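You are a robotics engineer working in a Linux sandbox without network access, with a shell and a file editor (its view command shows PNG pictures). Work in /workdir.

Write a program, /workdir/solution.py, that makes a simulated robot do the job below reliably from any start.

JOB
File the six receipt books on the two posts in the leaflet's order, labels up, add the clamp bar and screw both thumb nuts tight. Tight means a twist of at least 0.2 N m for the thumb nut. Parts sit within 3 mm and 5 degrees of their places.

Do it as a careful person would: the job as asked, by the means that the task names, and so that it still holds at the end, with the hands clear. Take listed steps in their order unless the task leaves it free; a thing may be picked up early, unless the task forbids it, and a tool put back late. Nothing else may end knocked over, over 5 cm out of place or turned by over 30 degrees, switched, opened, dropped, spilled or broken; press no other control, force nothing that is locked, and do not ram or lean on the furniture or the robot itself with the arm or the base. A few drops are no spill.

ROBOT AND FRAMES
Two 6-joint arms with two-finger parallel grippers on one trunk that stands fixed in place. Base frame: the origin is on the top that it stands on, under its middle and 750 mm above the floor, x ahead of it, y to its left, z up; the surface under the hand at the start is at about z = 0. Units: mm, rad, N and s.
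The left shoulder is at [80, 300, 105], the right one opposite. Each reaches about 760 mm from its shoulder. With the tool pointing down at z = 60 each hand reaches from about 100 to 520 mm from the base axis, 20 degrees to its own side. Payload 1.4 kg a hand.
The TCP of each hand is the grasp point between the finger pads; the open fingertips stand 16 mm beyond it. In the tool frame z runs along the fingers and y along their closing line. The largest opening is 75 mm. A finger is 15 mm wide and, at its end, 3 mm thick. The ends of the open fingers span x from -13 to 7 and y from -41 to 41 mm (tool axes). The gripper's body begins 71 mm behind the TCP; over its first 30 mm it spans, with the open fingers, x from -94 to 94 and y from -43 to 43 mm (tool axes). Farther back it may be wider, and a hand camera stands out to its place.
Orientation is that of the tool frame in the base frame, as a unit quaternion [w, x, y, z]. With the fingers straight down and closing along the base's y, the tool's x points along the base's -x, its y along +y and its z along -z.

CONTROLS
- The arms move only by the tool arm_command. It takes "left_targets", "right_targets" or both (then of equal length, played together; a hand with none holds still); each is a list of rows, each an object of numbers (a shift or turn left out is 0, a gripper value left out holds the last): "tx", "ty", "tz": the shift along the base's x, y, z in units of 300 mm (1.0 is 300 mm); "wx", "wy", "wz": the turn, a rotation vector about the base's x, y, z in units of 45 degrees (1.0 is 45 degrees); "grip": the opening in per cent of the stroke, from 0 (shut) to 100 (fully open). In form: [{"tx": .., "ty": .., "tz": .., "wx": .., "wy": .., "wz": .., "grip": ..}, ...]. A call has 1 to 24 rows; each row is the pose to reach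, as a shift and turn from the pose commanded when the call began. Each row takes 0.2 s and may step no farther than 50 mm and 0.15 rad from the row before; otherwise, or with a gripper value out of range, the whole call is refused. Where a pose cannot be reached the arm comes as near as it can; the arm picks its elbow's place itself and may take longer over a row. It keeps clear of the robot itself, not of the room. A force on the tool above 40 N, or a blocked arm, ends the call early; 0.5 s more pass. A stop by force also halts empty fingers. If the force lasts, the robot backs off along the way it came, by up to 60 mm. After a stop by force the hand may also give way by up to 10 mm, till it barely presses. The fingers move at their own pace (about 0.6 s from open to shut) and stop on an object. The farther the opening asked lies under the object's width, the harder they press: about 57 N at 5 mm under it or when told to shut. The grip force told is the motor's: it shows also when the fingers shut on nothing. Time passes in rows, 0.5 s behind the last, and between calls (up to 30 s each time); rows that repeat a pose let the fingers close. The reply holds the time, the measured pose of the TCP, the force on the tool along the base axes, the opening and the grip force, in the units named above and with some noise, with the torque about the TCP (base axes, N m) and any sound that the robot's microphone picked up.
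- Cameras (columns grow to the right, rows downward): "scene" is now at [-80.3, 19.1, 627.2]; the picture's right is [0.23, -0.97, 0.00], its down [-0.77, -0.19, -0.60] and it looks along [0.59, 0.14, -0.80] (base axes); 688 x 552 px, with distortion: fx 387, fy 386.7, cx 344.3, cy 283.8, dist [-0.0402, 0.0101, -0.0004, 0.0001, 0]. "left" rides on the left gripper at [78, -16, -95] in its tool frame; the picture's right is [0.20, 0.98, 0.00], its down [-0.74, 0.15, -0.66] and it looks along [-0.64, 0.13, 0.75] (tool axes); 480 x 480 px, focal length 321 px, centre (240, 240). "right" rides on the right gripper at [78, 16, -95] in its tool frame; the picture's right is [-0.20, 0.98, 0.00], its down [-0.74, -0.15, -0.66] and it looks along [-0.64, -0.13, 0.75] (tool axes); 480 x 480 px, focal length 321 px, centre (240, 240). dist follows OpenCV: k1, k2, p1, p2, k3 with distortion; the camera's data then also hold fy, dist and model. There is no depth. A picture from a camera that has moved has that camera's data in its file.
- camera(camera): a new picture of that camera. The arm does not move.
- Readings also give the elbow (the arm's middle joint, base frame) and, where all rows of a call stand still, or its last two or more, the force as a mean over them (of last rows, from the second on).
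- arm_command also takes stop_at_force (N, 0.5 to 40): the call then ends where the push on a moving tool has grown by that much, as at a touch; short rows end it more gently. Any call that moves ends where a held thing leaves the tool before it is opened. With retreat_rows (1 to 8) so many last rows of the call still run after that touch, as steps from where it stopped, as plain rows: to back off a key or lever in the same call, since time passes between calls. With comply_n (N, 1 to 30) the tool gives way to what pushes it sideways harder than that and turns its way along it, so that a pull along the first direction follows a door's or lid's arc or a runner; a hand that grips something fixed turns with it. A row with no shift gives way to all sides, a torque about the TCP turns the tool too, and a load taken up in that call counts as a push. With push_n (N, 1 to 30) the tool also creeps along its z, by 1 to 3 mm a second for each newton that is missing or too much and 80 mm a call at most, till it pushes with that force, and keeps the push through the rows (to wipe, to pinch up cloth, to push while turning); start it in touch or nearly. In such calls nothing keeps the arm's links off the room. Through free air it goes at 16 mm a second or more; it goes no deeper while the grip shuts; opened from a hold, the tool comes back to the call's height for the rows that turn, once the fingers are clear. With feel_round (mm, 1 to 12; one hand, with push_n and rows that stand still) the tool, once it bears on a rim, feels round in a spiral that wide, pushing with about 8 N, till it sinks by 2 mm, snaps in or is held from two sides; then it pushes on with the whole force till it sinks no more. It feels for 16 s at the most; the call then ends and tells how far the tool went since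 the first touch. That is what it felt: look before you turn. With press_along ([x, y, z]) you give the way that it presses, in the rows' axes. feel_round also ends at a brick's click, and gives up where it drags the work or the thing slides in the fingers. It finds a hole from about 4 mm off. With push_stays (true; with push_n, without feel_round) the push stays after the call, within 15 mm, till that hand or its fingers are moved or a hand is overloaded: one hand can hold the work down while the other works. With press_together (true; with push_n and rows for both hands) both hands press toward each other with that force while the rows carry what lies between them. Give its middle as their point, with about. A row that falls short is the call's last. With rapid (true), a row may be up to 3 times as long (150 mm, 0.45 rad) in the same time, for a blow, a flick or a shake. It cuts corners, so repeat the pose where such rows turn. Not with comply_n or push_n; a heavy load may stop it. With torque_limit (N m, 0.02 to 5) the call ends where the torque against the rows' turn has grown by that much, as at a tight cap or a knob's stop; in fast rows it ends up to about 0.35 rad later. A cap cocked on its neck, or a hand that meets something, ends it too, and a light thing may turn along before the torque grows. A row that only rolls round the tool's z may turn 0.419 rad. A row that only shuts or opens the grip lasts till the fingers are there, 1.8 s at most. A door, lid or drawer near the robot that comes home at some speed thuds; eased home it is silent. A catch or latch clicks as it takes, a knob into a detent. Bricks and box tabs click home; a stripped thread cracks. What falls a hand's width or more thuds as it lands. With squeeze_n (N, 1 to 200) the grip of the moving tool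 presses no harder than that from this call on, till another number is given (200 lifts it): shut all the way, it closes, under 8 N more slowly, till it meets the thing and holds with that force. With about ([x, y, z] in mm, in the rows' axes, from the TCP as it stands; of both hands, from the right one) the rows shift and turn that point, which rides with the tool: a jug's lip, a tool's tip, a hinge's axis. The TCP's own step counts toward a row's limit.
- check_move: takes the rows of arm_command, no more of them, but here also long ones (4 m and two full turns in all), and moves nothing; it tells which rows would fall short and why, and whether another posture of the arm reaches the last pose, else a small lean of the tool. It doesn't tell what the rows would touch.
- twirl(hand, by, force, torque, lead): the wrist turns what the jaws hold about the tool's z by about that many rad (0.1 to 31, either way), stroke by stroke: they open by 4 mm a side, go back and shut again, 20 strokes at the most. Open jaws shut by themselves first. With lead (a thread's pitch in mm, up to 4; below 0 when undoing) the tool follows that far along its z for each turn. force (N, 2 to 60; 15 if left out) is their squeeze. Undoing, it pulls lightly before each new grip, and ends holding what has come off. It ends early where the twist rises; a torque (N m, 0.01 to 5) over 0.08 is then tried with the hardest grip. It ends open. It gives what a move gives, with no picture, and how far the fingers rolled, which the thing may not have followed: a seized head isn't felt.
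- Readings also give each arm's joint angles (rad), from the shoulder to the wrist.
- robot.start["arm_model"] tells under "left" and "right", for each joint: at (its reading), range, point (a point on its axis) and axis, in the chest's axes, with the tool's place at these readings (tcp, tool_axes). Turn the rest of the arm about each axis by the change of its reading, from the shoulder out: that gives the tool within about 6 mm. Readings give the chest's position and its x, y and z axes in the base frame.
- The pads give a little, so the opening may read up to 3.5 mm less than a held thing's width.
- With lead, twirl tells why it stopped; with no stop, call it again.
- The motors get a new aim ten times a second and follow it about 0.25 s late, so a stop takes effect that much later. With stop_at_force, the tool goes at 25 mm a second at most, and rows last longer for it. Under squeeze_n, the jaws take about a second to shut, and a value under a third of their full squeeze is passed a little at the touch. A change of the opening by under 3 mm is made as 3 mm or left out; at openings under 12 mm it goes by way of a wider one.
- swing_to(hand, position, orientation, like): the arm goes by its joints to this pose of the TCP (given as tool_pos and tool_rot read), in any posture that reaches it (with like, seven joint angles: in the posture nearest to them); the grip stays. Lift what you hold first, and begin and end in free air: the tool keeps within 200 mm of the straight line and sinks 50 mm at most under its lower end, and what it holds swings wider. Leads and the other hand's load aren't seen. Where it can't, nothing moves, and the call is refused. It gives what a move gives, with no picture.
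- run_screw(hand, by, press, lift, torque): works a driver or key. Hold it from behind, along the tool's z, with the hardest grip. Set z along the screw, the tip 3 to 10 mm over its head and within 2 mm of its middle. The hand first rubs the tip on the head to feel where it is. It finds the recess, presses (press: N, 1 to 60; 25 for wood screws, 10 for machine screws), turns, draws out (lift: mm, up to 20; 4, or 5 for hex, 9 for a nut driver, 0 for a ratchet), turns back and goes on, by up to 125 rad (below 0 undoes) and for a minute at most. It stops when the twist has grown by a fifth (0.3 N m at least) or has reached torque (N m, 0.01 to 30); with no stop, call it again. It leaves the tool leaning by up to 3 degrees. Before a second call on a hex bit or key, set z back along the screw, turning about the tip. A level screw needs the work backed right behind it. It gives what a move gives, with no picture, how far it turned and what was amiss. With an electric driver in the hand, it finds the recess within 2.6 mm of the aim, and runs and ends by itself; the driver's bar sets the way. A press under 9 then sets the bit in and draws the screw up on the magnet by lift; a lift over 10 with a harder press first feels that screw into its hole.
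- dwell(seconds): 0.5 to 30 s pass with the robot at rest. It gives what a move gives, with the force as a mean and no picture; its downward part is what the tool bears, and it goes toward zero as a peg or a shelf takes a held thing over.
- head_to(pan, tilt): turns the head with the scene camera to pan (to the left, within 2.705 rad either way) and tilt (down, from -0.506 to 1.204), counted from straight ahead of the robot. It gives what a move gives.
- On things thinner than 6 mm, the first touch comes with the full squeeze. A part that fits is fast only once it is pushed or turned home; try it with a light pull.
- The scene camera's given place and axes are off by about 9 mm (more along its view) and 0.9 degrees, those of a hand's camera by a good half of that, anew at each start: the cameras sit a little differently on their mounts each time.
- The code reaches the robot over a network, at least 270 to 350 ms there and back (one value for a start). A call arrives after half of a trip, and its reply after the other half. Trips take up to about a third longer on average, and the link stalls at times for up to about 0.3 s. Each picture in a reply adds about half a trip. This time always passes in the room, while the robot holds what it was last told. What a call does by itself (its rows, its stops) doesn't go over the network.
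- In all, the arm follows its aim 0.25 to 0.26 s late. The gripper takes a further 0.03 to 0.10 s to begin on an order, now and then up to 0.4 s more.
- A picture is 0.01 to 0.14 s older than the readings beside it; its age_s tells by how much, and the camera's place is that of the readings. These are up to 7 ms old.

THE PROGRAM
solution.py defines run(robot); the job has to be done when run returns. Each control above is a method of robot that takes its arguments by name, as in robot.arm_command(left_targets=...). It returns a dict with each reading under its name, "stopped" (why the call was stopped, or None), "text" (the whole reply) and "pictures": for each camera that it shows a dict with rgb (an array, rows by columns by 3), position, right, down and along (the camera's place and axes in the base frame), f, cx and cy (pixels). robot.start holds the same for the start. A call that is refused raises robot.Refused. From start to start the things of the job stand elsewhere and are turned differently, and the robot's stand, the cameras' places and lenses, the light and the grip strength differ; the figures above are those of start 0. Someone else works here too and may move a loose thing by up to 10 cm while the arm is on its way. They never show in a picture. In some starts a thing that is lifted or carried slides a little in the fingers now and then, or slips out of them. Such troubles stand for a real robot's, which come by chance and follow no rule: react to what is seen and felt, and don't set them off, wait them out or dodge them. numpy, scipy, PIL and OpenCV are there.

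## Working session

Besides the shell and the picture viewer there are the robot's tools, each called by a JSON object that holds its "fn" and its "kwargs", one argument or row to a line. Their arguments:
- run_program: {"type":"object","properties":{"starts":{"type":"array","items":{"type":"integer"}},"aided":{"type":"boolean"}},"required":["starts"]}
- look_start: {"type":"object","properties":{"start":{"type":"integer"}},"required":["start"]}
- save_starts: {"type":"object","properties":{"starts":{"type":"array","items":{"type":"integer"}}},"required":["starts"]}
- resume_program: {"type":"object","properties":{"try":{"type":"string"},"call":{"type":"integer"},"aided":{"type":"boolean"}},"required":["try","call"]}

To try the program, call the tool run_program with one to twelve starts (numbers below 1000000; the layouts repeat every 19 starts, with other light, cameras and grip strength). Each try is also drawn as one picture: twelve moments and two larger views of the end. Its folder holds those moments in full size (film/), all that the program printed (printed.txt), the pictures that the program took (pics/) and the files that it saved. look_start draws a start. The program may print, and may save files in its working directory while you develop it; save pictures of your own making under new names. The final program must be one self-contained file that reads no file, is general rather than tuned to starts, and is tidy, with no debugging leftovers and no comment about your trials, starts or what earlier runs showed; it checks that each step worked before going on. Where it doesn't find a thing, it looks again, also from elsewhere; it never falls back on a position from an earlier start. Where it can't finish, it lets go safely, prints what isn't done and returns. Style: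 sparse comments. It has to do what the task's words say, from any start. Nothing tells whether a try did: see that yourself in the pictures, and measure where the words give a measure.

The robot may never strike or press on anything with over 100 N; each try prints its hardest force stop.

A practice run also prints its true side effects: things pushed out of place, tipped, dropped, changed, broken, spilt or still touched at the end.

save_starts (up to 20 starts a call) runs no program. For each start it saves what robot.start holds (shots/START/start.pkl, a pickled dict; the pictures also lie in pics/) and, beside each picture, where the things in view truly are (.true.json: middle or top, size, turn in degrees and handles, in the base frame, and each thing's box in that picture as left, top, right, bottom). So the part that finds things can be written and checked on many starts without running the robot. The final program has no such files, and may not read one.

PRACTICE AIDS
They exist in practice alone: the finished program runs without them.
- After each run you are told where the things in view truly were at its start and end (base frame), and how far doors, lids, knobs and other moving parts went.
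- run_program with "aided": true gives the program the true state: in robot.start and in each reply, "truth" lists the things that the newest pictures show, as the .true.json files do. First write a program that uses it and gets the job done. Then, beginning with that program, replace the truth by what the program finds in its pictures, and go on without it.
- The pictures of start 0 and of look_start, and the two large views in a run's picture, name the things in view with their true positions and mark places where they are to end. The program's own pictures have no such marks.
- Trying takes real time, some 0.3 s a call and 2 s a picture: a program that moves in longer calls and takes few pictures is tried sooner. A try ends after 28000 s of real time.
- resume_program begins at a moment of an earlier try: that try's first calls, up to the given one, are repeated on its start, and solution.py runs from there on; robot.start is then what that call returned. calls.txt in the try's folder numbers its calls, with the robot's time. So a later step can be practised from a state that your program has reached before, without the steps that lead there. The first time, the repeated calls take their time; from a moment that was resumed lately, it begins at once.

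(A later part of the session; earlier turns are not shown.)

```bash
cd /workdir; cat src/80_job.py
```

```text
SNUG, TIGHT = 0.25, 0.32
HOP = 16.0
ATTEMPTS = 7


class Hands(Planner):
    """Takes parts, and lays them down."""

    def refit(self, arm, part, span):
        """Looks at a part that lies about where it is thought to, and notes its pose."""
        view, T = self.look(arm), self.places[part]
        starts = edge_search(view, part, swivelled(T, -3, 0, 3), span, span, 1.0 if span < 8 else 2.0, 3)
        fit = best_fit(view, part, starts, T, part.POLISH)
        log('   refit', part.name, *(fit and (round(fit.score, 2), fit.count, g6(gap(T, fit.T))) or ()))
        if fit.score < part.SURE:
            self.examined.discard(part)
            raise Failed('it is not where it was')
        self.places[part] = fit.T

    def pick(self, part, plan):
        """Takes and lifts a part; returns the view of it in the fingers."""
        arm, grasp = plan.arm, plan.grasp
        planned = part.grasp_frame(self.places[part])

        def tool(back):
            T = part.grasp_frame(self.places[part])
            if isinstance(part, Nut):
                T = pose(apply(self.places[part], part.middle) - apply(planned, part.middle)) @ planned
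            return T @ grasp.tool @ pose(-Z * back)

        self.travel(arm, arm.reach(tool(HOVER)), OPEN)
        self.refit(arm, part, 12)
        arm.glide(tool(30), 20)
        self.refit(arm, part, 3)
        self.examined.discard(part)
        arm.glide(tool(24), grip=min(OPEN, grasp.width + SPREAD))
        arm.glide(tool(3), 10)
        arm.settle(tool(0), 0.8, 2)
        log('   at grasp', g6(gap(arm.pose, tool(0))))
        arm.grip(0, squeeze_n=part.SQUEEZE)
        log('   opening', arm.opening, arm.squeeze)
        if not grasp.width - 5 < arm.opening < grasp.width + 6:
            raise Failed('the fingers missed it')
        arm.held = {part: grasp.held}
        P = self.last_seen[part] = self.places.pop(part)[:3, 3]
        arm.glide(raised(arm.pose, max(35, (POST_TOP + 20 - P[2]) * self.over_base(P, 0))), 10)
        return self.check_hold(arm, part)

    def check_hold(self, arm, part):
        """Looks how the part sits in the fingers; returns the view."""
        view, T = self.look(arm), arm.pose @ arm.held[part]
        fit = Fit([view], part, T, (8, 5, 3, 2, 2), sigma=(8, 8, 8, 6, 6, 6))
        if fit.score < 0.8:
            turned = [moved(T, np.r_[0, 0, 0, arm.pose[:3, 1] * rad(angle)]) for angle in range(-15, 16, 5)]
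            fit = best_fit(view, part, [fit.T] + edge_search(view, part, turned, 8, 8, 1.0), None, (8, 8, 8, 6, 6, 6))
        seen = fit.T
        if isinstance(part, Nut):
            # So small a thing does not show how far away it is.
            sight = unit(apply(seen, part.middle) - view.eye)
            seen = pose(sight * (sight @ (apply(T, part.middle) - apply(seen, part.middle)))) @ seen
        log('   hold', round(fit.score, 2), fit.count, g6(gap(arm.held[part], inv(arm.pose) @ seen)), arm.opening, arm.squeeze, round(norm(gap(seen, fit.T)), 1))
        if fit.score < 0.8 * part.SURE or arm.squeeze < 5:
            raise Failed('it slipped')
        arm.held[part], view.solids[part] = inv(arm.pose) @ seen, seen
        return view

    def let_go(self, arm, part):
        self.last_seen[part] = (arm.pose @ arm.held.pop(part))[:3, 3]
        arm.grip(arm.opening + 14)

    def lay_down(self, arm, part):
        H = arm.held[part]
        tool = self.spot_for(arm, part, H, self.filings(part, self.places[self.base]))[1]
        if tool is None:
            raise Failed('there is no room to lay it down')
        self.travel(arm, arm.reach(raised(tool, 35)))
        with suppress(Failed):
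            arm.glide(raised(tool, 6), 10)
            arm.glide(raised(tool, -4), 3)
            if tilt_of(arm.pose @ H) < rad(10) and not isinstance(part, Nut):
                self.examined.add(part)
        log('   laid', show(tool @ H), g6(gap(tool, arm.pose)), arm.force)
        T = levelled(arm.pose @ H, part.middle)
        self.places[part] = raised(T, -T[2, 3])
        self.let_go(arm, part)
        arm.glide(arm.pose @ pose(-Z * 40), 15)

    def withdraw(self, arm):
        """Lets go of what is not held fast and rises clear of the posts."""
        arm.note(self.robot.dwell(seconds=0.5))
        if arm.squeeze < 5 or arm.opening < 2:
            for part in list(arm.held):
                self.let_go(arm, part)
        try:
            if not arm.held and arm.squeeze > 5:
                arm.grip(arm.opening + 14)
            if arm.pose[2, 3] < 140:
                arm.glide(raised(arm.pose, 145 - arm.pose[2, 3]))
        except Failed:
            arm.rows([np.r_[0, 0, 10 * k, 0, 0, 0] for k in range(1, 5)])

    def recover(self):
        """Frees the hands after a mishap and looks the desk over anew."""
        for arm in self.arms:
            self.withdraw(arm)
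        self.survey()
        for arm in self.arms:
            for part in list(arm.held):
                with suppress(Failed):
                    self.check_hold(arm, part)
                self.lay_down(arm, part)
                self.examined.discard(part)


class Hunt:
    """The odds of where the posts' tips truly are, along and across the line of sight from where they were seen."""

    SPOTS = np.array(list(itertools.product(np.arange(-7, 7.1, 0.5), np.arange(-5, 5.1, 0.5))))

    def __init__(self, play):
        self.play, self.unsearched = play, np.ones(len(self.SPOTS))

    def near(self, spot):
        return np.exp(-0.5 * (norm(self.SPOTS - spot, axis=-1) / self.play) ** 2)

    def missed(self, spot):
        self.unsearched *= 1 - 0.9 * self.near(spot)

    def doubt(self):
        self.unsearched **= 0.7

    def best(self, height, sight):
        """The likeliest spot. An error along the line of sight also shows in the height of the touch."""
        odds = self.unsearched * (1 + ((self.SPOTS / [1.8, 1.2]) ** 2).sum(1) / 5) ** -3.5
        if height is not None:
            odds = odds / (1 + (height + 0.5 - self.SPOTS[:, 0] * sight[2] / norm(sight[:2])) ** 2 / 4) ** 2
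        return self.SPOTS[(self.near(self.SPOTS[:, None]) @ odds).argmax()]


class Job(Hands):
    """Files the parts and tightens the nuts."""

    def __init__(self, robot):
        super().__init__(robot)
        self.tight = set()

    def prepare(self):
        """Gets an overview, from other angles of the head if need be, and calibrates the arms by it."""
        for pan, tilt in ((0, 1.0), (0.15, 0.9), (-0.15, 1.1), (0, 0.8)):
            self.places, self.head_error = {}, np.eye(4)
            self.robot.head_to(pan=pan, tilt=tilt)
            try:
                self.survey()
                if self.base in self.places and sum(book in self.places for book in BOOKS) > 2:
                    return self.calibrate()
            except Failed as failure:
                log('FAILED prepare', failure)
                for arm in self.arms:
                    self.withdraw(arm)
        raise Failed('the base and the books could not be sighted')

    def on_posts(self, part, T, base):
        """Whether a part at T has gone down its posts."""
        for seat in part.seats:
            off = inv(base @ seat) @ T
            holes = apply(off, part.HOLES) - part.HOLES
            if norm(holes[:, :2], axis=1).max() < 5.5 and abs(holes[:, 2]).max() < 10 and tilt_of(off) < rad(9):
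                return True
        return False

    def sight_shift(self, arm, view, part, seat):
        """How far beside its seat to hold the part so that the posts' tips and much of the stack show."""
        H, base = arm.held[part], self.places[self.base]
        tool = base @ raised(seat, POST_TOP + 10 - seat[2, 3]) @ inv(H)
        options = []
        for radius, angle in itertools.product((10, 20, 30, 40, 55, 70), range(0, 360, 30)):
            way = base[:3, :3] @ rot(Z * rad(angle)) @ X
            if arm.solve(pose(way * radius) @ tool) is not None:
                merits = []
                for slack in (-5, 5):
                    T = arm.pose @ inv(pose(way * (radius + slack)) @ tool) @ base
                    P = shown(view, self.base.posts, T)
                    tips = [(norm(P - [x, y, POST_TOP], axis=1) < 12).sum() for x, y, _ in apply(seat, part.HOLES)]
                    merits.append(0.5 * min(tips) + 0.3 * np.mean(tips) + min(len(shown(view, self.base, T)), 200) / 10)
                options.append((min(merits) - radius / 10, way * radius))
        if not options:
            raise Failed('the posts are out of reach')
        return max(options, key=lambda option: option[0])[1]

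    def fit_base(self, view):
        """The base's pose as this view shows it."""
        base, fits = self.places[self.base], []
        for angles, *box in (((0,), 7, 6, 1.0), ((-4, -2, 0, 2, 4), 18, 6, 1.5)):
            starts = edge_search(view, self.base, swivelled(base, *angles), *box)
            fits.append(best_fit(view, self.base, starts, base, (15, 15, 3, 0.4, 0.4, 3)))
            log('   base', round(fits[-1].score, 2), fits[-1].count, g6(gap(base, fits[-1].T)))
            if fits[-1].score > 0.65:
                break
        rough = max(fits, key=lambda fit: fit.score - 0.01 * fit.oddness)
        if rough.score < 0.8 * self.base.SURE or rough.count < 25:
            self.examined.discard(self.base)
            raise Failed('the base is not where it was')
        fit = Fit([view], self.base.posts, rough.T, (3, 2, 2), sigma=(0.8, 0.8, 0.5, 0.1, 0.1, 0.6))
        log('   posts', round(fit.score, 2), fit.count, g6(gap(rough.T, fit.T)))
        self.places[self.base] = grounded(fit.T)
        return fit.T

    def seat_for(self, arm, part):
        """The part's seat, turned as suits the way it is held."""
        base, tool = self.places[self.base], inv(arm.held[part])
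        if isinstance(part, Nut):
            cost, start, _ = self.stroke(arm, tool, part, base, rad(45))
            seat = inv(base) @ start
        else:
            cost, seat = min(((self.seat_cost(arm, tool, S, base), S) for S in part.seats), key=lambda s: s[0])
        if cost == np.inf:
            raise Failed('it cannot be filed as it is held')
        return seat

    def peck(self, arm, part, goal, sight, hunt):
        """Lowers the part onto the posts' tips here and there till it sinks in; tells whether it did.

        goal is the part's pose with its holes at the tips, sight the camera's line of sight."""
        def tool(z):
            return raised(goal, z) @ inv(arm.held[part])

        along = unit(sight * [1, 1, 0])
        axes, height = np.array([along, np.cross(Z, along)]), None
        lever = tool(0)[:3, 3] - apply(goal, part.HOLES).mean(0)
        swivel = np.r_[np.cross(Z, lever), Z] * rad(1.8) * (len(part.HOLES) > 1)
        here = hunt.best(height, sight)
        arm.settle(pose(here @ axes) @ tool(5), 0.5)
        down, rows = arm.step_to(pose(here @ axes) @ tool(-9)), [np.zeros(6)]
        for _ in range(5):
            rows += [rows[-1] + down * min(k / 8, 1)
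                     + (circling(k / 4, part.PLAY) + swivel * np.sin(k)) * min(k / 4, 1, (13 - k) / 3)
                     for k in range(1, 14)]
            stopped = arm.rows(rows[1:])
            if stopped:
                raise Failed(stopped)
            off = apply(arm.pose @ arm.held[part], part.HOLES) - apply(goal, part.HOLES)
            log('      peck', here, axes @ off.mean(0), off[:, 2], g6(gap(goal, arm.pose @ arm.held[part]))[3:], arm.force)
            if off[:, 2].max() < -3.3:
                return True
            landed, height = axes @ off.mean(0), off[:, 2].mean() if height is None else height
            hunt.missed(landed)
            start, here = 0.6 * landed + 0.4 * here, hunt.best(height, sight)
            down = down * [0, 0, 1, 0, 0, 0]
            shift = np.r_[(here - start) @ axes, 0, 0, 0]
            rows = [-down * k / 3 for k in range(4)] + [shift - down + circling(k / 4, 2 - k / 3) for k in range(7)]
        arm.rows([-down * k / 3 for k in range(1, 5)])
        return False

    def thread(self, arm, part, view):
        """Sights the posts past the held part and works it onto them; returns the base's pose and the seat."""
        hunt = Hunt(part.PLAY)
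        for _ in range(4):
            seat = self.seat_for(arm, part)
            tips = raised(seat, POST_TOP - seat[2, 3])
            beside = pose(self.sight_shift(arm, view, part, seat)) @ self.places[self.base] @ tips @ inv(arm.held[part])
            log('   shift', beside[:3, 3] - (self.places[self.base] @ tips @ inv(arm.held[part]))[:3, 3])
            self.travel(arm, arm.reach(raised(beside, 22)))
            arm.settle(raised(beside, 10), passes=1)
            view = self.check_hold(arm, part)
            base = self.fit_base(view)
            sunk = self.peck(arm, part, base @ tips, unit(apply(base @ tips, part.HOLES).mean(0) - view.eye), hunt)
            deeper = 0 if isinstance(part, Nut) else 6
            if sunk and deeper:
                arm.glide(raised(arm.pose, -deeper - 3), 4)
            view = self.check_hold(arm, part)
            if sunk:
                if isinstance(part, Nut):
                    base = self.fit_base(view)
                off = apply(inv(base @ tips) @ arm.pose @ arm.held[part], part.HOLES) - part.HOLES
                log('      sunk', *off)
                if off[:, 2].max() < -2.8 - deeper and norm(off[:, :2], axis=1).max() < 4 * part.PLAY:
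                    return base, seat
            arm.glide(raised(arm.pose, POST_TOP + 20 - (arm.pose @ arm.held[part])[2, 3]), 8)
            view = self.check_hold(arm, part)
            hunt.doubt()
        raise Failed('it does not go onto the posts')

    def put_on(self, arm, part, view):
        """Files a held part, and looks whether it sits."""
        base, seat = self.thread(arm, part, view)
        T, tool = arm.pose @ arm.held[part], inv(arm.held[part])
        if isinstance(part, Nut):
            arm.rows(self.arc(arm, T, tool, 0, rad(45), 0.07))
            log('   nut turned', show(inv(base) @ arm.pose @ arm.held[part]), arm.force)
        else:
            posts = apply(base, [[x, POST_Y, POST_TOP] for x in (-POST_X, POST_X)])
            tool = pose(np.r_[gap(base @ seat, T)[:2], -2]) @ base @ seat @ tool
            while distance_to_boxes(apply(inv(tool), posts), hand_boxes(OPEN)[-1:]) < 3:
                tool = raised(tool, 1)
            arm.glide(tool, 7)
            log('   down', g6(gap(seat, inv(base) @ arm.pose @ arm.held[part])), arm.force)
            if arm.pose[2, 3] > tool[2, 3] + 6:
                arm.rows([circling(k / 5, min(2, k / 2, (16 - k) / 2)) for k in range(17)])
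                log('   shaken', g6(gap(seat, inv(base) @ arm.pose @ arm.held[part])), arm.force)
        self.let_go(arm, part)
        arm.glide(raised(arm.pose, max(22, POST_TOP + 12 - self.last_seen[part][2])))
        view = self.look(arm)
        view.solids = {self.base: base}
        fit = best_fit(view, part, edge_search(view, part, [base @ seat], 3, 6, 1.0, 3), None, (3, 3, 4, 4, 4, 4))
        log('   seated', round(fit.score, 2), g6(gap(seat, inv(base) @ fit.T)))
        if fit.score < part.SURE or not self.on_posts(part, fit.T, base):
            raise Failed('it does not sit')

    def bring(self, part):
        """Gets a part onto the posts, by way of a spot on the desk where no hand can do it at once."""
        for _ in range(5):
            self.locate(part)
            if self.on_posts(part, self.places[part], self.places[self.base]):
                self.last_seen[part] = self.places.pop(part)[:3, 3]
                return self.examined.discard(part)
            plan, at_once = self.plan(part)
            log(part.name, show(self.places[part]), plan.arm.side, round(plan.cost, 1), plan.grasp.tool[:3, 3], plan.grasp.tool[:3, 2], 'direct' if at_once else 'RELAY')
            view = self.pick(part, plan)
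            if at_once:
                return self.put_on(plan.arm, part, view)
            self.lay_down(plan.arm, part)
        raise Failed('it cannot be taken so that it fits')

    @staticmethod
    def arc(arm, start, tool, a, b, rate):
        """Rows that turn the tool clockwise about a nut's axis from angle a to b."""
        path = [arm.reach(start @ turn(-Z * x) @ tool) for x in np.linspace(a, b, int(abs(b - a) / rate) + 2)]
        if any(q is None for q in path):
            raise Failed('out of reach')
        return [gap(arm.chain(path[0])[0], arm.chain(q)[0]) for q in path[1:]]

    def sight_nut(self, arm, nut, start):
        """Where a nut sits on its post as the hand sees it, turned like start, and how high above its seat."""
        view = self.look(arm)
        view.solids = {nut: start}
        seat = self.fit_base(view) @ nut.seats[0]
        view.solids = {}
        fit = best_fit(view, nut, [raised(seat, z) for z in (0, 3, 6)], None, (0.5, 0.5, 4, 2, 2, 2))
        log('   nut seen', round(fit.score, 2), g6(gap(seat, fit.T)))
        if fit.score < 0.8 * nut.SURE:
            self.base.filed.remove(nut)
            raise Failed('it is not on its post')
        return flat(*fit.T[:3, 3], yaw_of(start)), fit.T[2, 3] - seat[2, 3]

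    def twist(self, arm, start, tool, angle, sink, gently):
        """Takes hold of a nut from above, gives it one stroke and goes back over the bar's handle.

        Returns how far the hand turned, whether the torque stopped it, and how far the nut pulled it aside."""
        arm.settle(start @ tool, 1.3, 2)
        arm.grip(0, squeeze_n=HARDEST)
        if not 20 < arm.opening < 27:
            raise Failed('the fingers missed it')
        rows = self.arc(arm, start, tool, 0, angle, 0.05 if gently else 0.135)
        stopped = arm.rows([row - np.r_[Z, 0, 0, 0] * sink * (k + 1) / len(rows) for k, row in enumerate(rows)],
                           torque_limit=TIGHT if gently else SNUG)
        turned = angle / 2 - wrap(yaw_of(arm.pose @ inv(tool)) - yaw_of(start) + angle / 2)
        aside = gap(start @ turn(-Z * turned) @ tool, arm.pose)[:3]
        log('      stroke', int(gently), round(deg(turned), 1), aside.round(1), arm.force, arm.reply[f'{arm.side}_ft_torque'], arm.opening, arm.squeeze, stopped and stopped[:70])
        if stopped and 'torque' not in stopped:
            raise Failed(stopped)
        hop = np.r_[Z, 0, 0, 0] * HOP
        back = self.arc(arm, start, tool, max(turned, 0.01), 0, 0.28)
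        rows = [0 * hop, hop, hop, hop] + [hop + row for row in back]
        blocked = arm.rows(rows, [NUT_OPENING - 6] * 3 + [NUT_OPENING] * (len(rows) - 3), rapid=True)
        if blocked:
            raise Failed(blocked)
        return turned, bool(stopped), norm(aside[:2])

    def screw(self, nut):
        """Runs a nut down its post and tightens it."""
        cost, arm, tool, start, angle = self.turning(nut, self.places[self.base])
        log('screw', nut.name, cost, arm.side, tool[:3, 2], deg(angle))
        if cost == np.inf:
            raise Failed('it is out of reach')
        self.travel(arm, arm.reach(raised(start @ tool, 32)), NUT_OPENING + 8)
        gentle, stops, aside = 2 * (nut in self.tight), 0, np.inf
        turns_left = (NUT_TRAVEL + 4) / THREAD_PITCH
        while stops < 2:
            if turns_left < 0:
                raise Failed('it does not get tight')
            if aside > 4.5:
                arm.glide(raised(start @ tool, 32), grip=NUT_OPENING + 8)
                start, height = self.sight_nut(arm, nut, start)
                lowest = start[2, 3] - height - 0.5
                arm.glide(raised(start @ tool, HOP), grip=NUT_OPENING)
            end = min(angle, 1.15) if gentle else angle
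            sink = min(THREAD_PITCH * end / (2 * np.pi), start[2, 3] - lowest)
            turned, stopped, aside = self.twist(arm, start, tool, end, sink, gentle > 0)
            turns_left -= max(turned, 0.8) / (2 * np.pi)
            start = raised(start, -sink * turned / end)
            stops = stops + (turned < 0.8) if stopped and gentle else 0
            gentle = 2 if stopped else max(gentle - 1, 0)
        arm.glide(raised(start @ tool, 32), grip=NUT_OPENING + 8)
        if self.sight_nut(arm, nut, start)[1] > 2.5:
            raise Failed('it is stuck above the bar')
        self.tight.add(nut)

    def fit(self, part):
        """Does the step for one part, trying anew after mishaps."""
        for attempt in range(ATTEMPTS):
            try:
                if attempt:
                    self.recover()
                self.locate(self.base)
                if part not in self.base.filed:
                    self.bring(part)
                    self.base.filed.append(part)
                if isinstance(part, Nut):
                    self.screw(part)
                return
            except Failed as failure:
                log('FAILED', part.name, failure)
                reason = failure
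        self.tight.discard(part)
        raise Failed(f'{part.name}: {reason}')

    def undone(self):
        return [part.name for part in self.parts
                if part not in (self.tight if isinstance(part, Nut) else self.base.filed)]

    def stand_back(self):
        """Lays down what the hands hold and takes them away from the work."""
        for arm in self.arms:
            self.withdraw(arm)
            for part in list(arm.held):
                with suppress(Failed):
                    self.lay_down(arm, part)
            with suppress(Failed):
                self.park(arm)


def run(robot):
    job = Job(robot)
    try:
        job.prepare()
        for part in job.parts + job.nuts:
            job.fit(part)
    except Failed as failure:
        print(f'Stopped - {failure}. Not done:', ', '.join(job.undone()))
    job.stand_back()
```

```bash
cd /workdir; cat src/70_plan.py src/60_desk.py
```

```text
HOVER = 65.0
SPREAD = 16.0
Plan = namedtuple('Plan', 'cost arm grasp')


class Planner(Desk):
    """Chooses arms, grasps and spots."""

    def strain(self, arm, *poses):
        """What it costs an arm to take these poses; infinite where it can't."""
        cost = 0
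        for T in poses:
            q = arm.solve(T, 0.05)
            if q is None:
                return np.inf
            cost = max(cost, 12 * max(0, 0.3 - arm.room(q)) + 3 * arm.cramped(q))
        return cost

    def pick_cost(self, arm, part, T, grasp, points):
        frame = part.grasp_frame(T)
        tool = frame @ grasp.tool
        cost = self.strain(arm, tool, tool @ pose(-Z * 30))
        if cost == np.inf:
            return cost
        room = self.clearance(tool, grasp.width + SPREAD, points, floor=apply(frame, part.lowest(frame))[2] - 1)
        return cost + max(0, 2.5 - room) * 4 if room > 0.5 else np.inf

    def seat_cost(self, arm, tool, seat, base):
        """The cost of filing a part, with the tool given in the part's frame."""
        tool = base @ seat @ tool
        return self.strain(arm, tool, raised(tool, POST_TOP + 8 - seat[2, 3]))

    def filings(self, part, base):
        """The plans by which an upright part can be filed, wherever it is taken from."""
        plans, costs = [], {}
        for arm, grasp in itertools.product(self.arms, part.grasps(np.eye(4))):
            if not grasp.fits:
                continue
            if isinstance(part, Nut):
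                key = arm, round(grasp.tool[2, 2], 2), grasp.tool[2, 0] > 0
                if key not in costs:
                    costs[key] = self.stroke(arm, grasp.tool, part, base, rad(45))[0]
                cost = costs[key]
            else:
                cost = min(self.seat_cost(arm, grasp.tool, seat, base) for seat in part.seats)
            plans.append(Plan(cost + grasp.cost, arm, grasp))
        return sorted((plan for plan in plans if plan.cost < np.inf), key=lambda plan: plan.cost)

    def stroke(self, arm, tool, nut, base, wanted):
        """Cost, first pose of the nut and angle of the best clockwise stroke with the tool so placed on the nut."""
        count, seat = 24, base @ nut.seats[0]
        step, points = 2 * np.pi / count, apply(base, self.bar.cloud() + self.bar.seats[0][:3, 3])
        seats = [seat @ turn(-Z * step * i) for i in range(count)]
        costs = [self.strain(arm, raised(S @ tool, 20), S @ tool)
                 + max(0, 2 - self.clearance(S @ tool, 23, points)) for S in seats] * 2
        ends = [max(0, 5 - self.clearance(S @ tool, NUT_OPENING, points)) for S in seats] * 2
        options = [(max(costs[i:i + n + 1]) + 0.6 * ends[i] + 0.2 * ends[i + n] + 4 * (wanted / step / n - 1), i, n)
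                   for i in range(count) for n in range(3, round(wanted / step) + 1)]
        cost, i, n = min(options)
        return cost, seats[i], n * step

    def turning(self, nut, base):
        """Cost, arm, tool pose on the nut, the nut's first pose and the angle of the best strokes to screw it with."""
        options = []
        for arm, pitch in itertools.product(self.arms, (0, 15, 25, 35)):
            tool = raised(nut.grasp(0, pitch).tool @ pose(X * (1.5 - pitch / 10)), 1)
            cost, start, angle = self.stroke(arm, tool, nut, base, rad(165))
            options.append((cost + pitch / 12, arm, tool, start, angle))
        return min(options, key=lambda option: option[0])

    def direct(self, part, T, filings, leeway=np.inf):
        """The plans that take the part from T straight to the posts."""
        if tilt_of(part.grasp_frame(T)) > part.UPRIGHT:
            return []
        points, plans = self.obstacles(part), []
        for plan in filings:
            if not plans or plan.cost < min(other.cost for other in plans) + leeway:
                cost = self.pick_cost(plan.arm, part, T, plan.grasp, points)
                if cost < np.inf:
                    plans.append(Plan(plan.cost + cost, plan.arm, plan.grasp))
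        return sorted(plans, key=lambda plan: plan.cost)

    def allowed(self, arm, tool):
        """Whether the hand can go down to a pose, with a margin toward the arm's foot."""
        tool = pose(7 * unit(np.r_[arm.foot - tool[:2, 3], 0])) @ tool
        path = [arm.reach(tool @ pose(-Z * back)) for back in (HOVER, 30, 0)]
        return all(q is not None for q in path) and self.permits(arm, path)

    def first_allowed(self, part, plans, count):
        frame = part.grasp_frame(self.places[part])
        return list(itertools.islice((plan for plan in plans[:90] if self.allowed(plan.arm, frame @ plan.grasp.tool)),
                                     count))

    def laid_down(self, H, part, xy, yaw):
        """The tool pose that sets a part held at H as upright as may be on the desk at xy."""
        lean = unit(np.cross(Z, H[:3, 2])) * (np.pi - tilt_of(H))
        tool = downward([0, 0, 0], yaw) @ turn(np.clip(lean, -STEEPEST, STEEPEST))
        tool = pose(np.r_[xy, 0] - apply(tool @ H, part.middle)) @ tool
        return raised(tool, -apply(tool @ H, part.lowest(tool @ H))[2])

    def spot_for(self, arm, part, H, filings):
        """Cost and tool pose of the best place to lay a held part so that it can be taken anew and filed."""
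        bare, points = self.bare_desk(), self.obstacles(part)
        feet = [arm.foot, filings[0].arm.foot] if filings else [arm.foot]
        spots = np.array(list(itertools.product(range(140, 460, 20), range(-440, 441, 20), [0])), float)
        spots = spots[bare(spots) > 30, :2]
        order = np.argsort(np.max([abs(norm(spots - foot, axis=1) - 300) for foot in feet], 0)
                           + np.maximum(0, 210 - norm(spots, axis=1)))
        options = []
        for xy in spots[order[:80]]:
            for yaw in rad(np.arange(0, 360, 30)):
                tool = self.laid_down(H, part, xy, yaw)
                T = levelled(tool @ H, part.middle)
                T = raised(T, -T[2, 3])
                if bare(apply(T, part.cloud())).min() < 18:
                    continue
                cost = self.strain(arm, tool, raised(tool, 40))
                if cost < np.inf and self.clearance(tool, OPEN, points, {part: H}, floor=-50) > 10:
                    after = self.direct(part, T, filings[:40], 0)
                    options.append((cost + (after[0].cost if after else 50), tool))
            if sum(cost < 50 for cost, _ in options) >= 4 or len(options) > 30:
                break
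        options.sort(key=lambda option: option[0])
        return next((option for option in options[:8] if self.allowed(arm, option[1])), (np.inf, None))

    def relays(self, part, filings):
        """The plans that lay the part down elsewhere first."""
        T, points = self.places[part], self.obstacles(part)
        plans = []
        for arm in self.arms:
            picks = [(self.pick_cost(arm, part, T, grasp, points) + grasp.cost, grasp) for grasp in part.grasps(T)]
            picks = [Plan(cost, arm, grasp) for cost, grasp in sorted(picks, key=lambda pick: pick[0]) if cost < np.inf]
            for plan in self.first_allowed(part, picks, 2):
                cost = self.spot_for(arm, part, plan.grasp.held, filings)[0]
                plans.append(Plan(plan.cost + cost, arm, plan.grasp))
        return sorted((plan for plan in plans if plan.cost < np.inf), key=lambda plan: plan.cost)

    def plan(self, part):
        """The best plan, and whether it files the part at once."""
        filings = self.filings(part, self.places[self.base])
        if not filings:
            raise Failed('the posts are out of reach')
        for plan in self.first_allowed(part, self.direct(part, self.places[part], filings), 1):
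            return plan, True
        self.survey()
        for plan in self.relays(part, filings):
            return plan, False
        self.examined.discard(part)
        raise Failed('no hand can take it')


def hand_boxes(opening):
    fingers = [np.sort(np.array([[x, opening / 2, z0], [8, opening / 2 + thick, z1]]) * [1, side, 1], 0)
               for x, thick, z0, z1 in ((-7, 4, 6, 16), (-14, 6, -4, 6), (-25, 10, -16, -4), (-48, 20, -40, -16),
                                        (-75, 28, -71, -40)) for side in (-1, 1)]
    return np.array(fingers + [[[-94, -55, -200], [94, 55, -71]]])


def distance_to_boxes(P, boxes):
    outside = np.maximum(np.maximum(boxes[:, 0] - P[:, None], P[:, None] - boxes[:, 1]), 0)
    return np.sqrt((outside ** 2).sum(2).min()) if len(P) else np.inf


class Desk:
    """What is known of the things on the desk, and how to move and look among them."""

    def __init__(self, robot):
        self.robot = robot
        self.arms = [Arm(robot, side) for side in ('left', 'right')]
        self.base, self.bar = Base(), Bar()
        self.nuts = [Nut('first', -POST_X), Nut('second', POST_X)]
        self.parts = [*BOOKS, self.bar, *self.nuts]
        self.places, self.examined, self.decoys, self.last_seen = {}, set(), [], {}
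        self.overview, self.head_error = None, np.eye(4)
        self.spots_seen = [(450, -270), (450, 270)]
        self.set_borders()

    def obstacles(self, *without):
        return np.vstack([np.zeros((0, 3))] + [apply(T, part.cloud()) for part, T in self.places.items()
                                               if part not in without])

    def clearance(self, tool, opening, points, held=None, floor=0):
        """Distance of the hand and what it holds from the points, the desk top and the work area's borders."""
        near = points[norm(points - apply(tool, [0, 0, -50]), axis=1) < 200]
        room = 60
        for T, boxes in [(tool, hand_boxes(opening))] + [(tool @ H, part.boxes) for part, H in (held or {}).items()]:
            x, y, z = apply(T, boxes[:, CORNERS, [0, 1, 2]].reshape(-1, 3)).T
            beside = np.max([np.minimum(y - self.sides[0], self.sides[1] - y) + 0.6 * z, z - 110, 250 - x], 0)
            room = min(room, distance_to_boxes(apply(inv(T), near), boxes), z.min() - floor, beside.min(),
                       (self.far_edge + 0.5 * z - x).min())
        return room

    def make_room(self, arm):
        for other in self.arms:
            if other is not arm:
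                self.park(other)

    def permits(self, arm, path):
        """Whether the hand keeps clear of the robot's own body on a way that ends near it."""
        if not arm.cramped(path[-1]):
            return True
        self.make_room(arm)
        return arm.allows(path)

    def travel(self, arm, goal, opening=None):
        self.make_room(arm)
        self.go(arm, goal, opening)

    def go(self, arm, goal, opening):
        """Goes to joint angles by the lowest way that keeps clear of things."""
        if goal is None:
            raise Failed('out of reach')
        points, ends = self.obstacles(), (arm.pose, arm.pose_at(goal))
        width = max(arm.opening, opening or 0)
        rooms = [self.clearance(T, width, points, arm.held) for T in ends]
        ways = []
        for height, radius in itertools.product(range(0, 221, 20), (0, 190)):
            path = []
            for T in ends:
                out = np.r_[T[:2, 3] - arm.foot, 0]
                shift = Z * max(0, height - T[2, 3]) + unit(out) * max(0, radius - norm(out))
                if norm(shift) > 3:
                    path.append(arm.reach(pose(shift) @ T))
            path.append(goal)
            if any(q is None for q in path) or radius and all(norm(T[:2, 3] - arm.foot) > radius for T in ends):
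                continue
            steps = [a + (b - a) * s for a, b in zip([arm.q] + path, path)
                     for s in np.linspace(0, 1, int(abs(b - a).max() / 0.05) + 2)]
            spare = min(self.clearance(T, width, points, arm.held) + 2
                        - min(30, *[room + 0.25 * norm((T - end)[:3, 3]) for room, end in zip(rooms, ends)])
                        for T in map(arm.pose_at, steps))
            if spare > max([-20] + [way[0] for way in ways]) and (not any(map(arm.cramped, steps)) or arm.allows(path)):
                ways.append((spare, path))
                if spare >= 0:
                    break
        if not ways:
            raise Failed('no clear way')
        path = ways[-1][1]
        stopped = arm.follow([q for q in path[:-1] for _ in (0, 1)] + [goal], 25 if arm.held else 35, opening)
        if stopped:
            raise Failed(stopped)

    def park(self, arm):
        side = np.sign(arm.foot[1])
        T = downward([140, 500 * side, 150], rad(68) * side)
        if norm(arm.pose[:3, 3] - T[:3, 3]) > 60:
            self.go(arm, arm.reach(T), None if arm.held else OPEN)

    def look(self, arm):
        view = View(arm.look(), arm.pose @ arm.mount)
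        view.cover_hand(arm.pose, arm.opening)
        view.solids = {part: arm.pose @ H for part, H in arm.held.items()}
        return view.balance(arm.cast)

    def viewpoint(self, arm, P, swing, distance, pitch=0, lean=0, margin=25):
        """Joint angles that show P clear of the fingers, with the camera swung round from straight outward."""
        out, points = unit(np.r_[P[:2] - arm.foot, 0]), self.obstacles()
        for farther, more in itertools.product((0, 40, 80), (0, 10, -10, 20, -20, 30, 40)):
            T = downward([0, 0, 0], np.arctan2(out[1], out[0]) + rad(swing), rad(pitch))
            T = turn(np.cross(out, Z) * rad(lean + more)) @ T
            T = pose(P - apply(T @ arm.mount, unit(np.array([0, -0.35, 1])) * (distance + farther))) @ T
            q = arm.solve(T, 0.06)
            if q is not None and self.clearance(T, OPEN, points) > margin and self.permits(arm, [q]):
                return q
        return None

    def over_base(self, P, margin):
        return self.base in self.places and (abs(apply(inv(self.places[self.base]), P)[:2]) - [95, 45]).max() < margin

    def buried(self, view, P):
        """Whether the stack stands between the camera and a point."""
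        if not self.base.filed:
            return False
        P, eye = apply(inv(self.places[self.base]), [P, view.eye])
        return behind(P[None], eye, [-77, -29, -30], [77, 26, self.base.top - 3])[0]

    def candidates(self, view, part, marks, within, keep=1):
        """Fits of the part near some marks, best first, without those that have proved false."""
        spots = [P * [1, 1, 0] for P in patches(view, part, (self.base.top - PLATE) * (part is self.base))]
        if part in self.last_seen:
            spots = [P for P in patches(view, part, self.base.top - BOARD) if self.over_base(P, 10)][:3] + spots
        spots = [P for P in spots if not len(marks) or norm(marks - P[:2], axis=1).min() < within]
        taken = [(other, T[:2, 3]) for other, T in self.places.items() if other is not part] + self.decoys
        taken += [(other, apply(self.places[self.base], other.seats[0][:3, 3])[:2]) for other in self.base.filed]
        fits = [fit for P in spots[:8] for fit in match(view, part, P)[:keep]
                if fit.score > 0.35 and (part is self.base or not self.buried(view, apply(fit.T, part.middle)))]
        return sorted((fit for fit in fits if not any(
            other.kind == part.kind and norm(xy - fit.T[:2, 3]) < 15 for other, xy in taken)), key=lambda fit: -fit.score)

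    def survey(self):
        """Finds the base and the loose parts with the head camera, and notes those that have moved."""
        for arm in self.arms:
            self.park(arm)
        picture = self.robot.camera(camera='scene')['pictures']['scene']
        view = self.overview = View(picture, self.head_error @ camera_pose(picture))
        view.balance(colour_cast([view]))
        busy = self.base.filed + [part for arm in self.arms for part in arm.held]
        loose = [self.base] + [part for part in self.parts if part not in busy]
        for part in sorted(loose, key=lambda part: (part.AREA < 1000, part not in self.places)):
            T = self.places.get(part)
            if T is None or not search(view, part, [T], 6, 1.5)[0][0] > 0.25:
                marks = [S[:2, 3] for other, S in self.places.items() if other.AREA > 1000 > part.AREA]
                fits = self.candidates(view, part, np.array(marks), 250)
                if fits and (T is None or norm(gap(T, fits[0].T)[:2]) > 12):
                    self.places[part] = T = fits[0].T
                    self.examined.discard(part)
            if T is not None:
                for box in part.boxes:
                    view.cover(apply(T, corners(*box)), 0)
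        view.blocked[:] = 0
        self.set_borders()

    def set_borders(self):
        """The desk is taken to be free as far as parts have been seen to lie."""
        self.spots_seen += [self.places[part][:2, 3] for part in self.examined if part in self.places]
        x, y = np.array(self.spots_seen + [T[:2, 3] for T in self.places.values()]).T
        self.far_edge, self.sides = x.max() + 80, (y.min() - 110, y.max() + 110)

    def calibrate(self):
        """Looks at the books and the base in many postures to learn where the hands and cameras truly are."""
        marks = [part for part in [self.base, *BOOKS] if part in self.places]
        looks, tips, rough = [], {}, dict(self.places)
        for arm in self.arms:
            books = sorted(marks[1:], key=lambda part: abs(norm(self.places[part][:2, 3] - arm.foot) - 230))
            far = min(books, key=lambda part: abs(norm(self.places[part][:2, 3] - arm.foot) - 380))
            plan = [(books[0], 200, [(0, -15), (80, 0), (-80, 0)]), (far, 200, [(-60, 0), (0, 25), (60, 0)]),
                    (self.base, 260, [(75, 0), (0, 15), (-75, 0)])]
            views = []
            for part, distance, angles in plan:
                for swing, lean in angles:
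                    q = self.viewpoint(arm, apply(self.places[part], Z * 20), swing, distance, 0, lean, 45)
                    if q is not None:
                        self.travel(arm, q, OPEN)
                        views.append(View(arm.look(), arm.pose @ arm.mount))
                        views[-1].cover_hand(arm.pose, OPEN, 20)
                        looks.append((arm, arm.q, views[-1]))
            if len(views) < 3:
                raise Failed('too few views')
            arm.cast = colour_cast(views)
            seen = finger_tips([view.balance(arm.cast) for view in views], arm)
            if seen is not None:
                tips[arm] = seen
        for span, grow in ((44, 20), (12, 3)):
            sightings = []
            for arm, q, view in looks:
                view.T, view.blocked[:] = arm.pose_at(q) @ arm.mount, 0
                view.cover_hand(arm.pose_at(q), OPEN, grow)
                for part in marks:
                    T = self.places[part]
                    share = len(shown(view, part, T)) / len(outline_in(view, part, T))
                    if share > 0.55 and norm(T[:3, 3] - view.eye) < 380:
                        guesses = [T @ turn(Z * rad(a)) for a in (-5, 0, 5)]
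                        fit = Fit([view], part, search(view, part, guesses, span, 4, 1)[0][1])
                        if fit.score > 0.6:
                            sightings.append((arm, q, part, inv(view.T) @ fit.T, fit.covariance(0.5, 0.12)))
            log('sightings', [(s[0].side[0], s[2].name[:3]) for s in sightings])
            if any(sum(s[0] is arm for s in sightings) < 3 for arm in self.arms):
                raise Failed('too few sightings')
            calibrate(self.arms, tips, sightings, self.places)
        self.examined = {s[2] for s in sightings}
        self.align_head(rough, self.examined)

    def align_head(self, rough, known):
        """Corrects the head camera by the parts whose places are now known, and the other places with it."""
        view, given = self.overview, self.overview.T
        pixels = np.vstack([view.project(apply(rough[part], part.corners()[:8])) for part in known])
        points = np.vstack([apply(self.places[part], part.corners()[:8]) for part in known])
        others = {part: view.project(apply(T, part.middle)) for part, T in rough.items() if part not in known}

        def misfit(x):
            view.T = moved(given, x)
            return np.r_[(view.project(points) - pixels).ravel(), x / [9, 9, 9, 0.02, 0.02, 0.02]]

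        view.T = moved(given, least_squares(misfit, np.zeros(6), loss='soft_l1', x_scale='jac').x)
        self.head_error = view.T @ inv(given) @ self.head_error
        for part, uv in others.items():
            self.places[part] = pose(view.ground(uv, 14) - apply(rough[part], part.middle)) @ rough[part]

    def views_of(self, P, distance, pitch):
        """Two views of a point from different sides."""
        for arm in sorted(self.arms, key=lambda arm: norm(P[:2] - arm.foot)):
            views = []
            for swings in ((45, 70, 20), (-45, -70, -20, 0)):
                goals = (self.viewpoint(arm, P, swing, distance, pitch) for swing in swings)
                q = next((q for q in goals if q is not None), None)
                with suppress(Failed):
                    self.travel(arm, q, None if arm.held else OPEN)
                    views.append(self.look(arm))
            if views:
                return views
        return []

    def examine(self, part, P):
        """Looks closely at how a part near P lies; tells whether it is there."""
        views = self.views_of(P, *part.LOOK)
        guesses = [fit.T for view in views for fit in self.candidates(view, part, P[None, :2], 130, 3)[:4]]
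        guesses += [levelled(T, part.middle) for T in guesses[:1] if tilt_of(T) < rad(35)]
        if (part in self.last_seen or part is self.base) and self.over_base(P, 0):
            guesses += [T for view in views[:1]
                        for T in edge_search(view, part, [self.places[self.base] @ part.seats[0]], 6, 9, 1.5, 2)]
        found = [fit_together(views, part, T) for T in guesses]
        log('   examine', part.name, P, *[f'\n        {s:.2f} {show(T)}' for s, T in sorted(found, key=lambda f: -f[0])[:4]])
        score, T = max(found, key=lambda f: f[0], default=(0, None))
        if score > part.SURE:
            self.places[part] = grounded(T) if part is self.base else T
            self.examined.add(part)
            self.set_borders()
        return part in self.examined

    def locate(self, part):
        """Makes sure that it is known how a part lies."""
        if part in self.examined:
            return
        self.decoys = []
        last = self.last_seen.get(part, np.array([400, 0, 0]))
        if part in self.last_seen and self.over_base(last, 30):
            self.places.pop(part, None)
            if self.examine(part, apply(self.places[self.base], part.seats[0][:3, 3])):
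                return
        for _ in range(3):
            if part not in self.places:
                self.survey()
            if part not in self.places:
                break
            if self.examine(part, apply(self.places[part], part.middle)):
                return
            if part is self.base:
                break
            self.decoys.append((part, self.places.pop(part)[:2, 3]))
        self.decoys = []
        grid = np.array(list(itertools.product((180, 330, 480), range(-450, 451, 150), [12])), float)
        for P in [np.r_[last[:2], 12]] + sorted(grid, key=lambda P: norm((P - last)[:2])):
            if self.sides[0] < P[1] < self.sides[1] and self.examine(part, P):
                return
        raise Failed('it is nowhere to be seen')

    def bare_desk(self):
        """For points on the desk, how far the overview shows it bare around them."""
        view = self.overview
        P = np.stack(np.meshgrid(np.arange(0, 600, 4), np.arange(-600, 600, 4), [0], indexing='ij'), -1)[:, :, 0]
        pixels = sample(view.image, view.project(P))
        bare = (off_desk_colour(pixels) < 0.035) & (pixels.mean(2) > 70) & (pixels.mean(2) < 205)
        bare = cv2.morphologyEx(np.uint8(bare & in_work_area(P)), cv2.MORPH_CLOSE, np.ones((2, 2), np.uint8))
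        room = 4 * cv2.distanceTransform(bare, cv2.DIST_L2, 3)
        return lambda Q: sample(room, (Q[None, :, 1::-1] + [600, 0]) / 4)[0]
```

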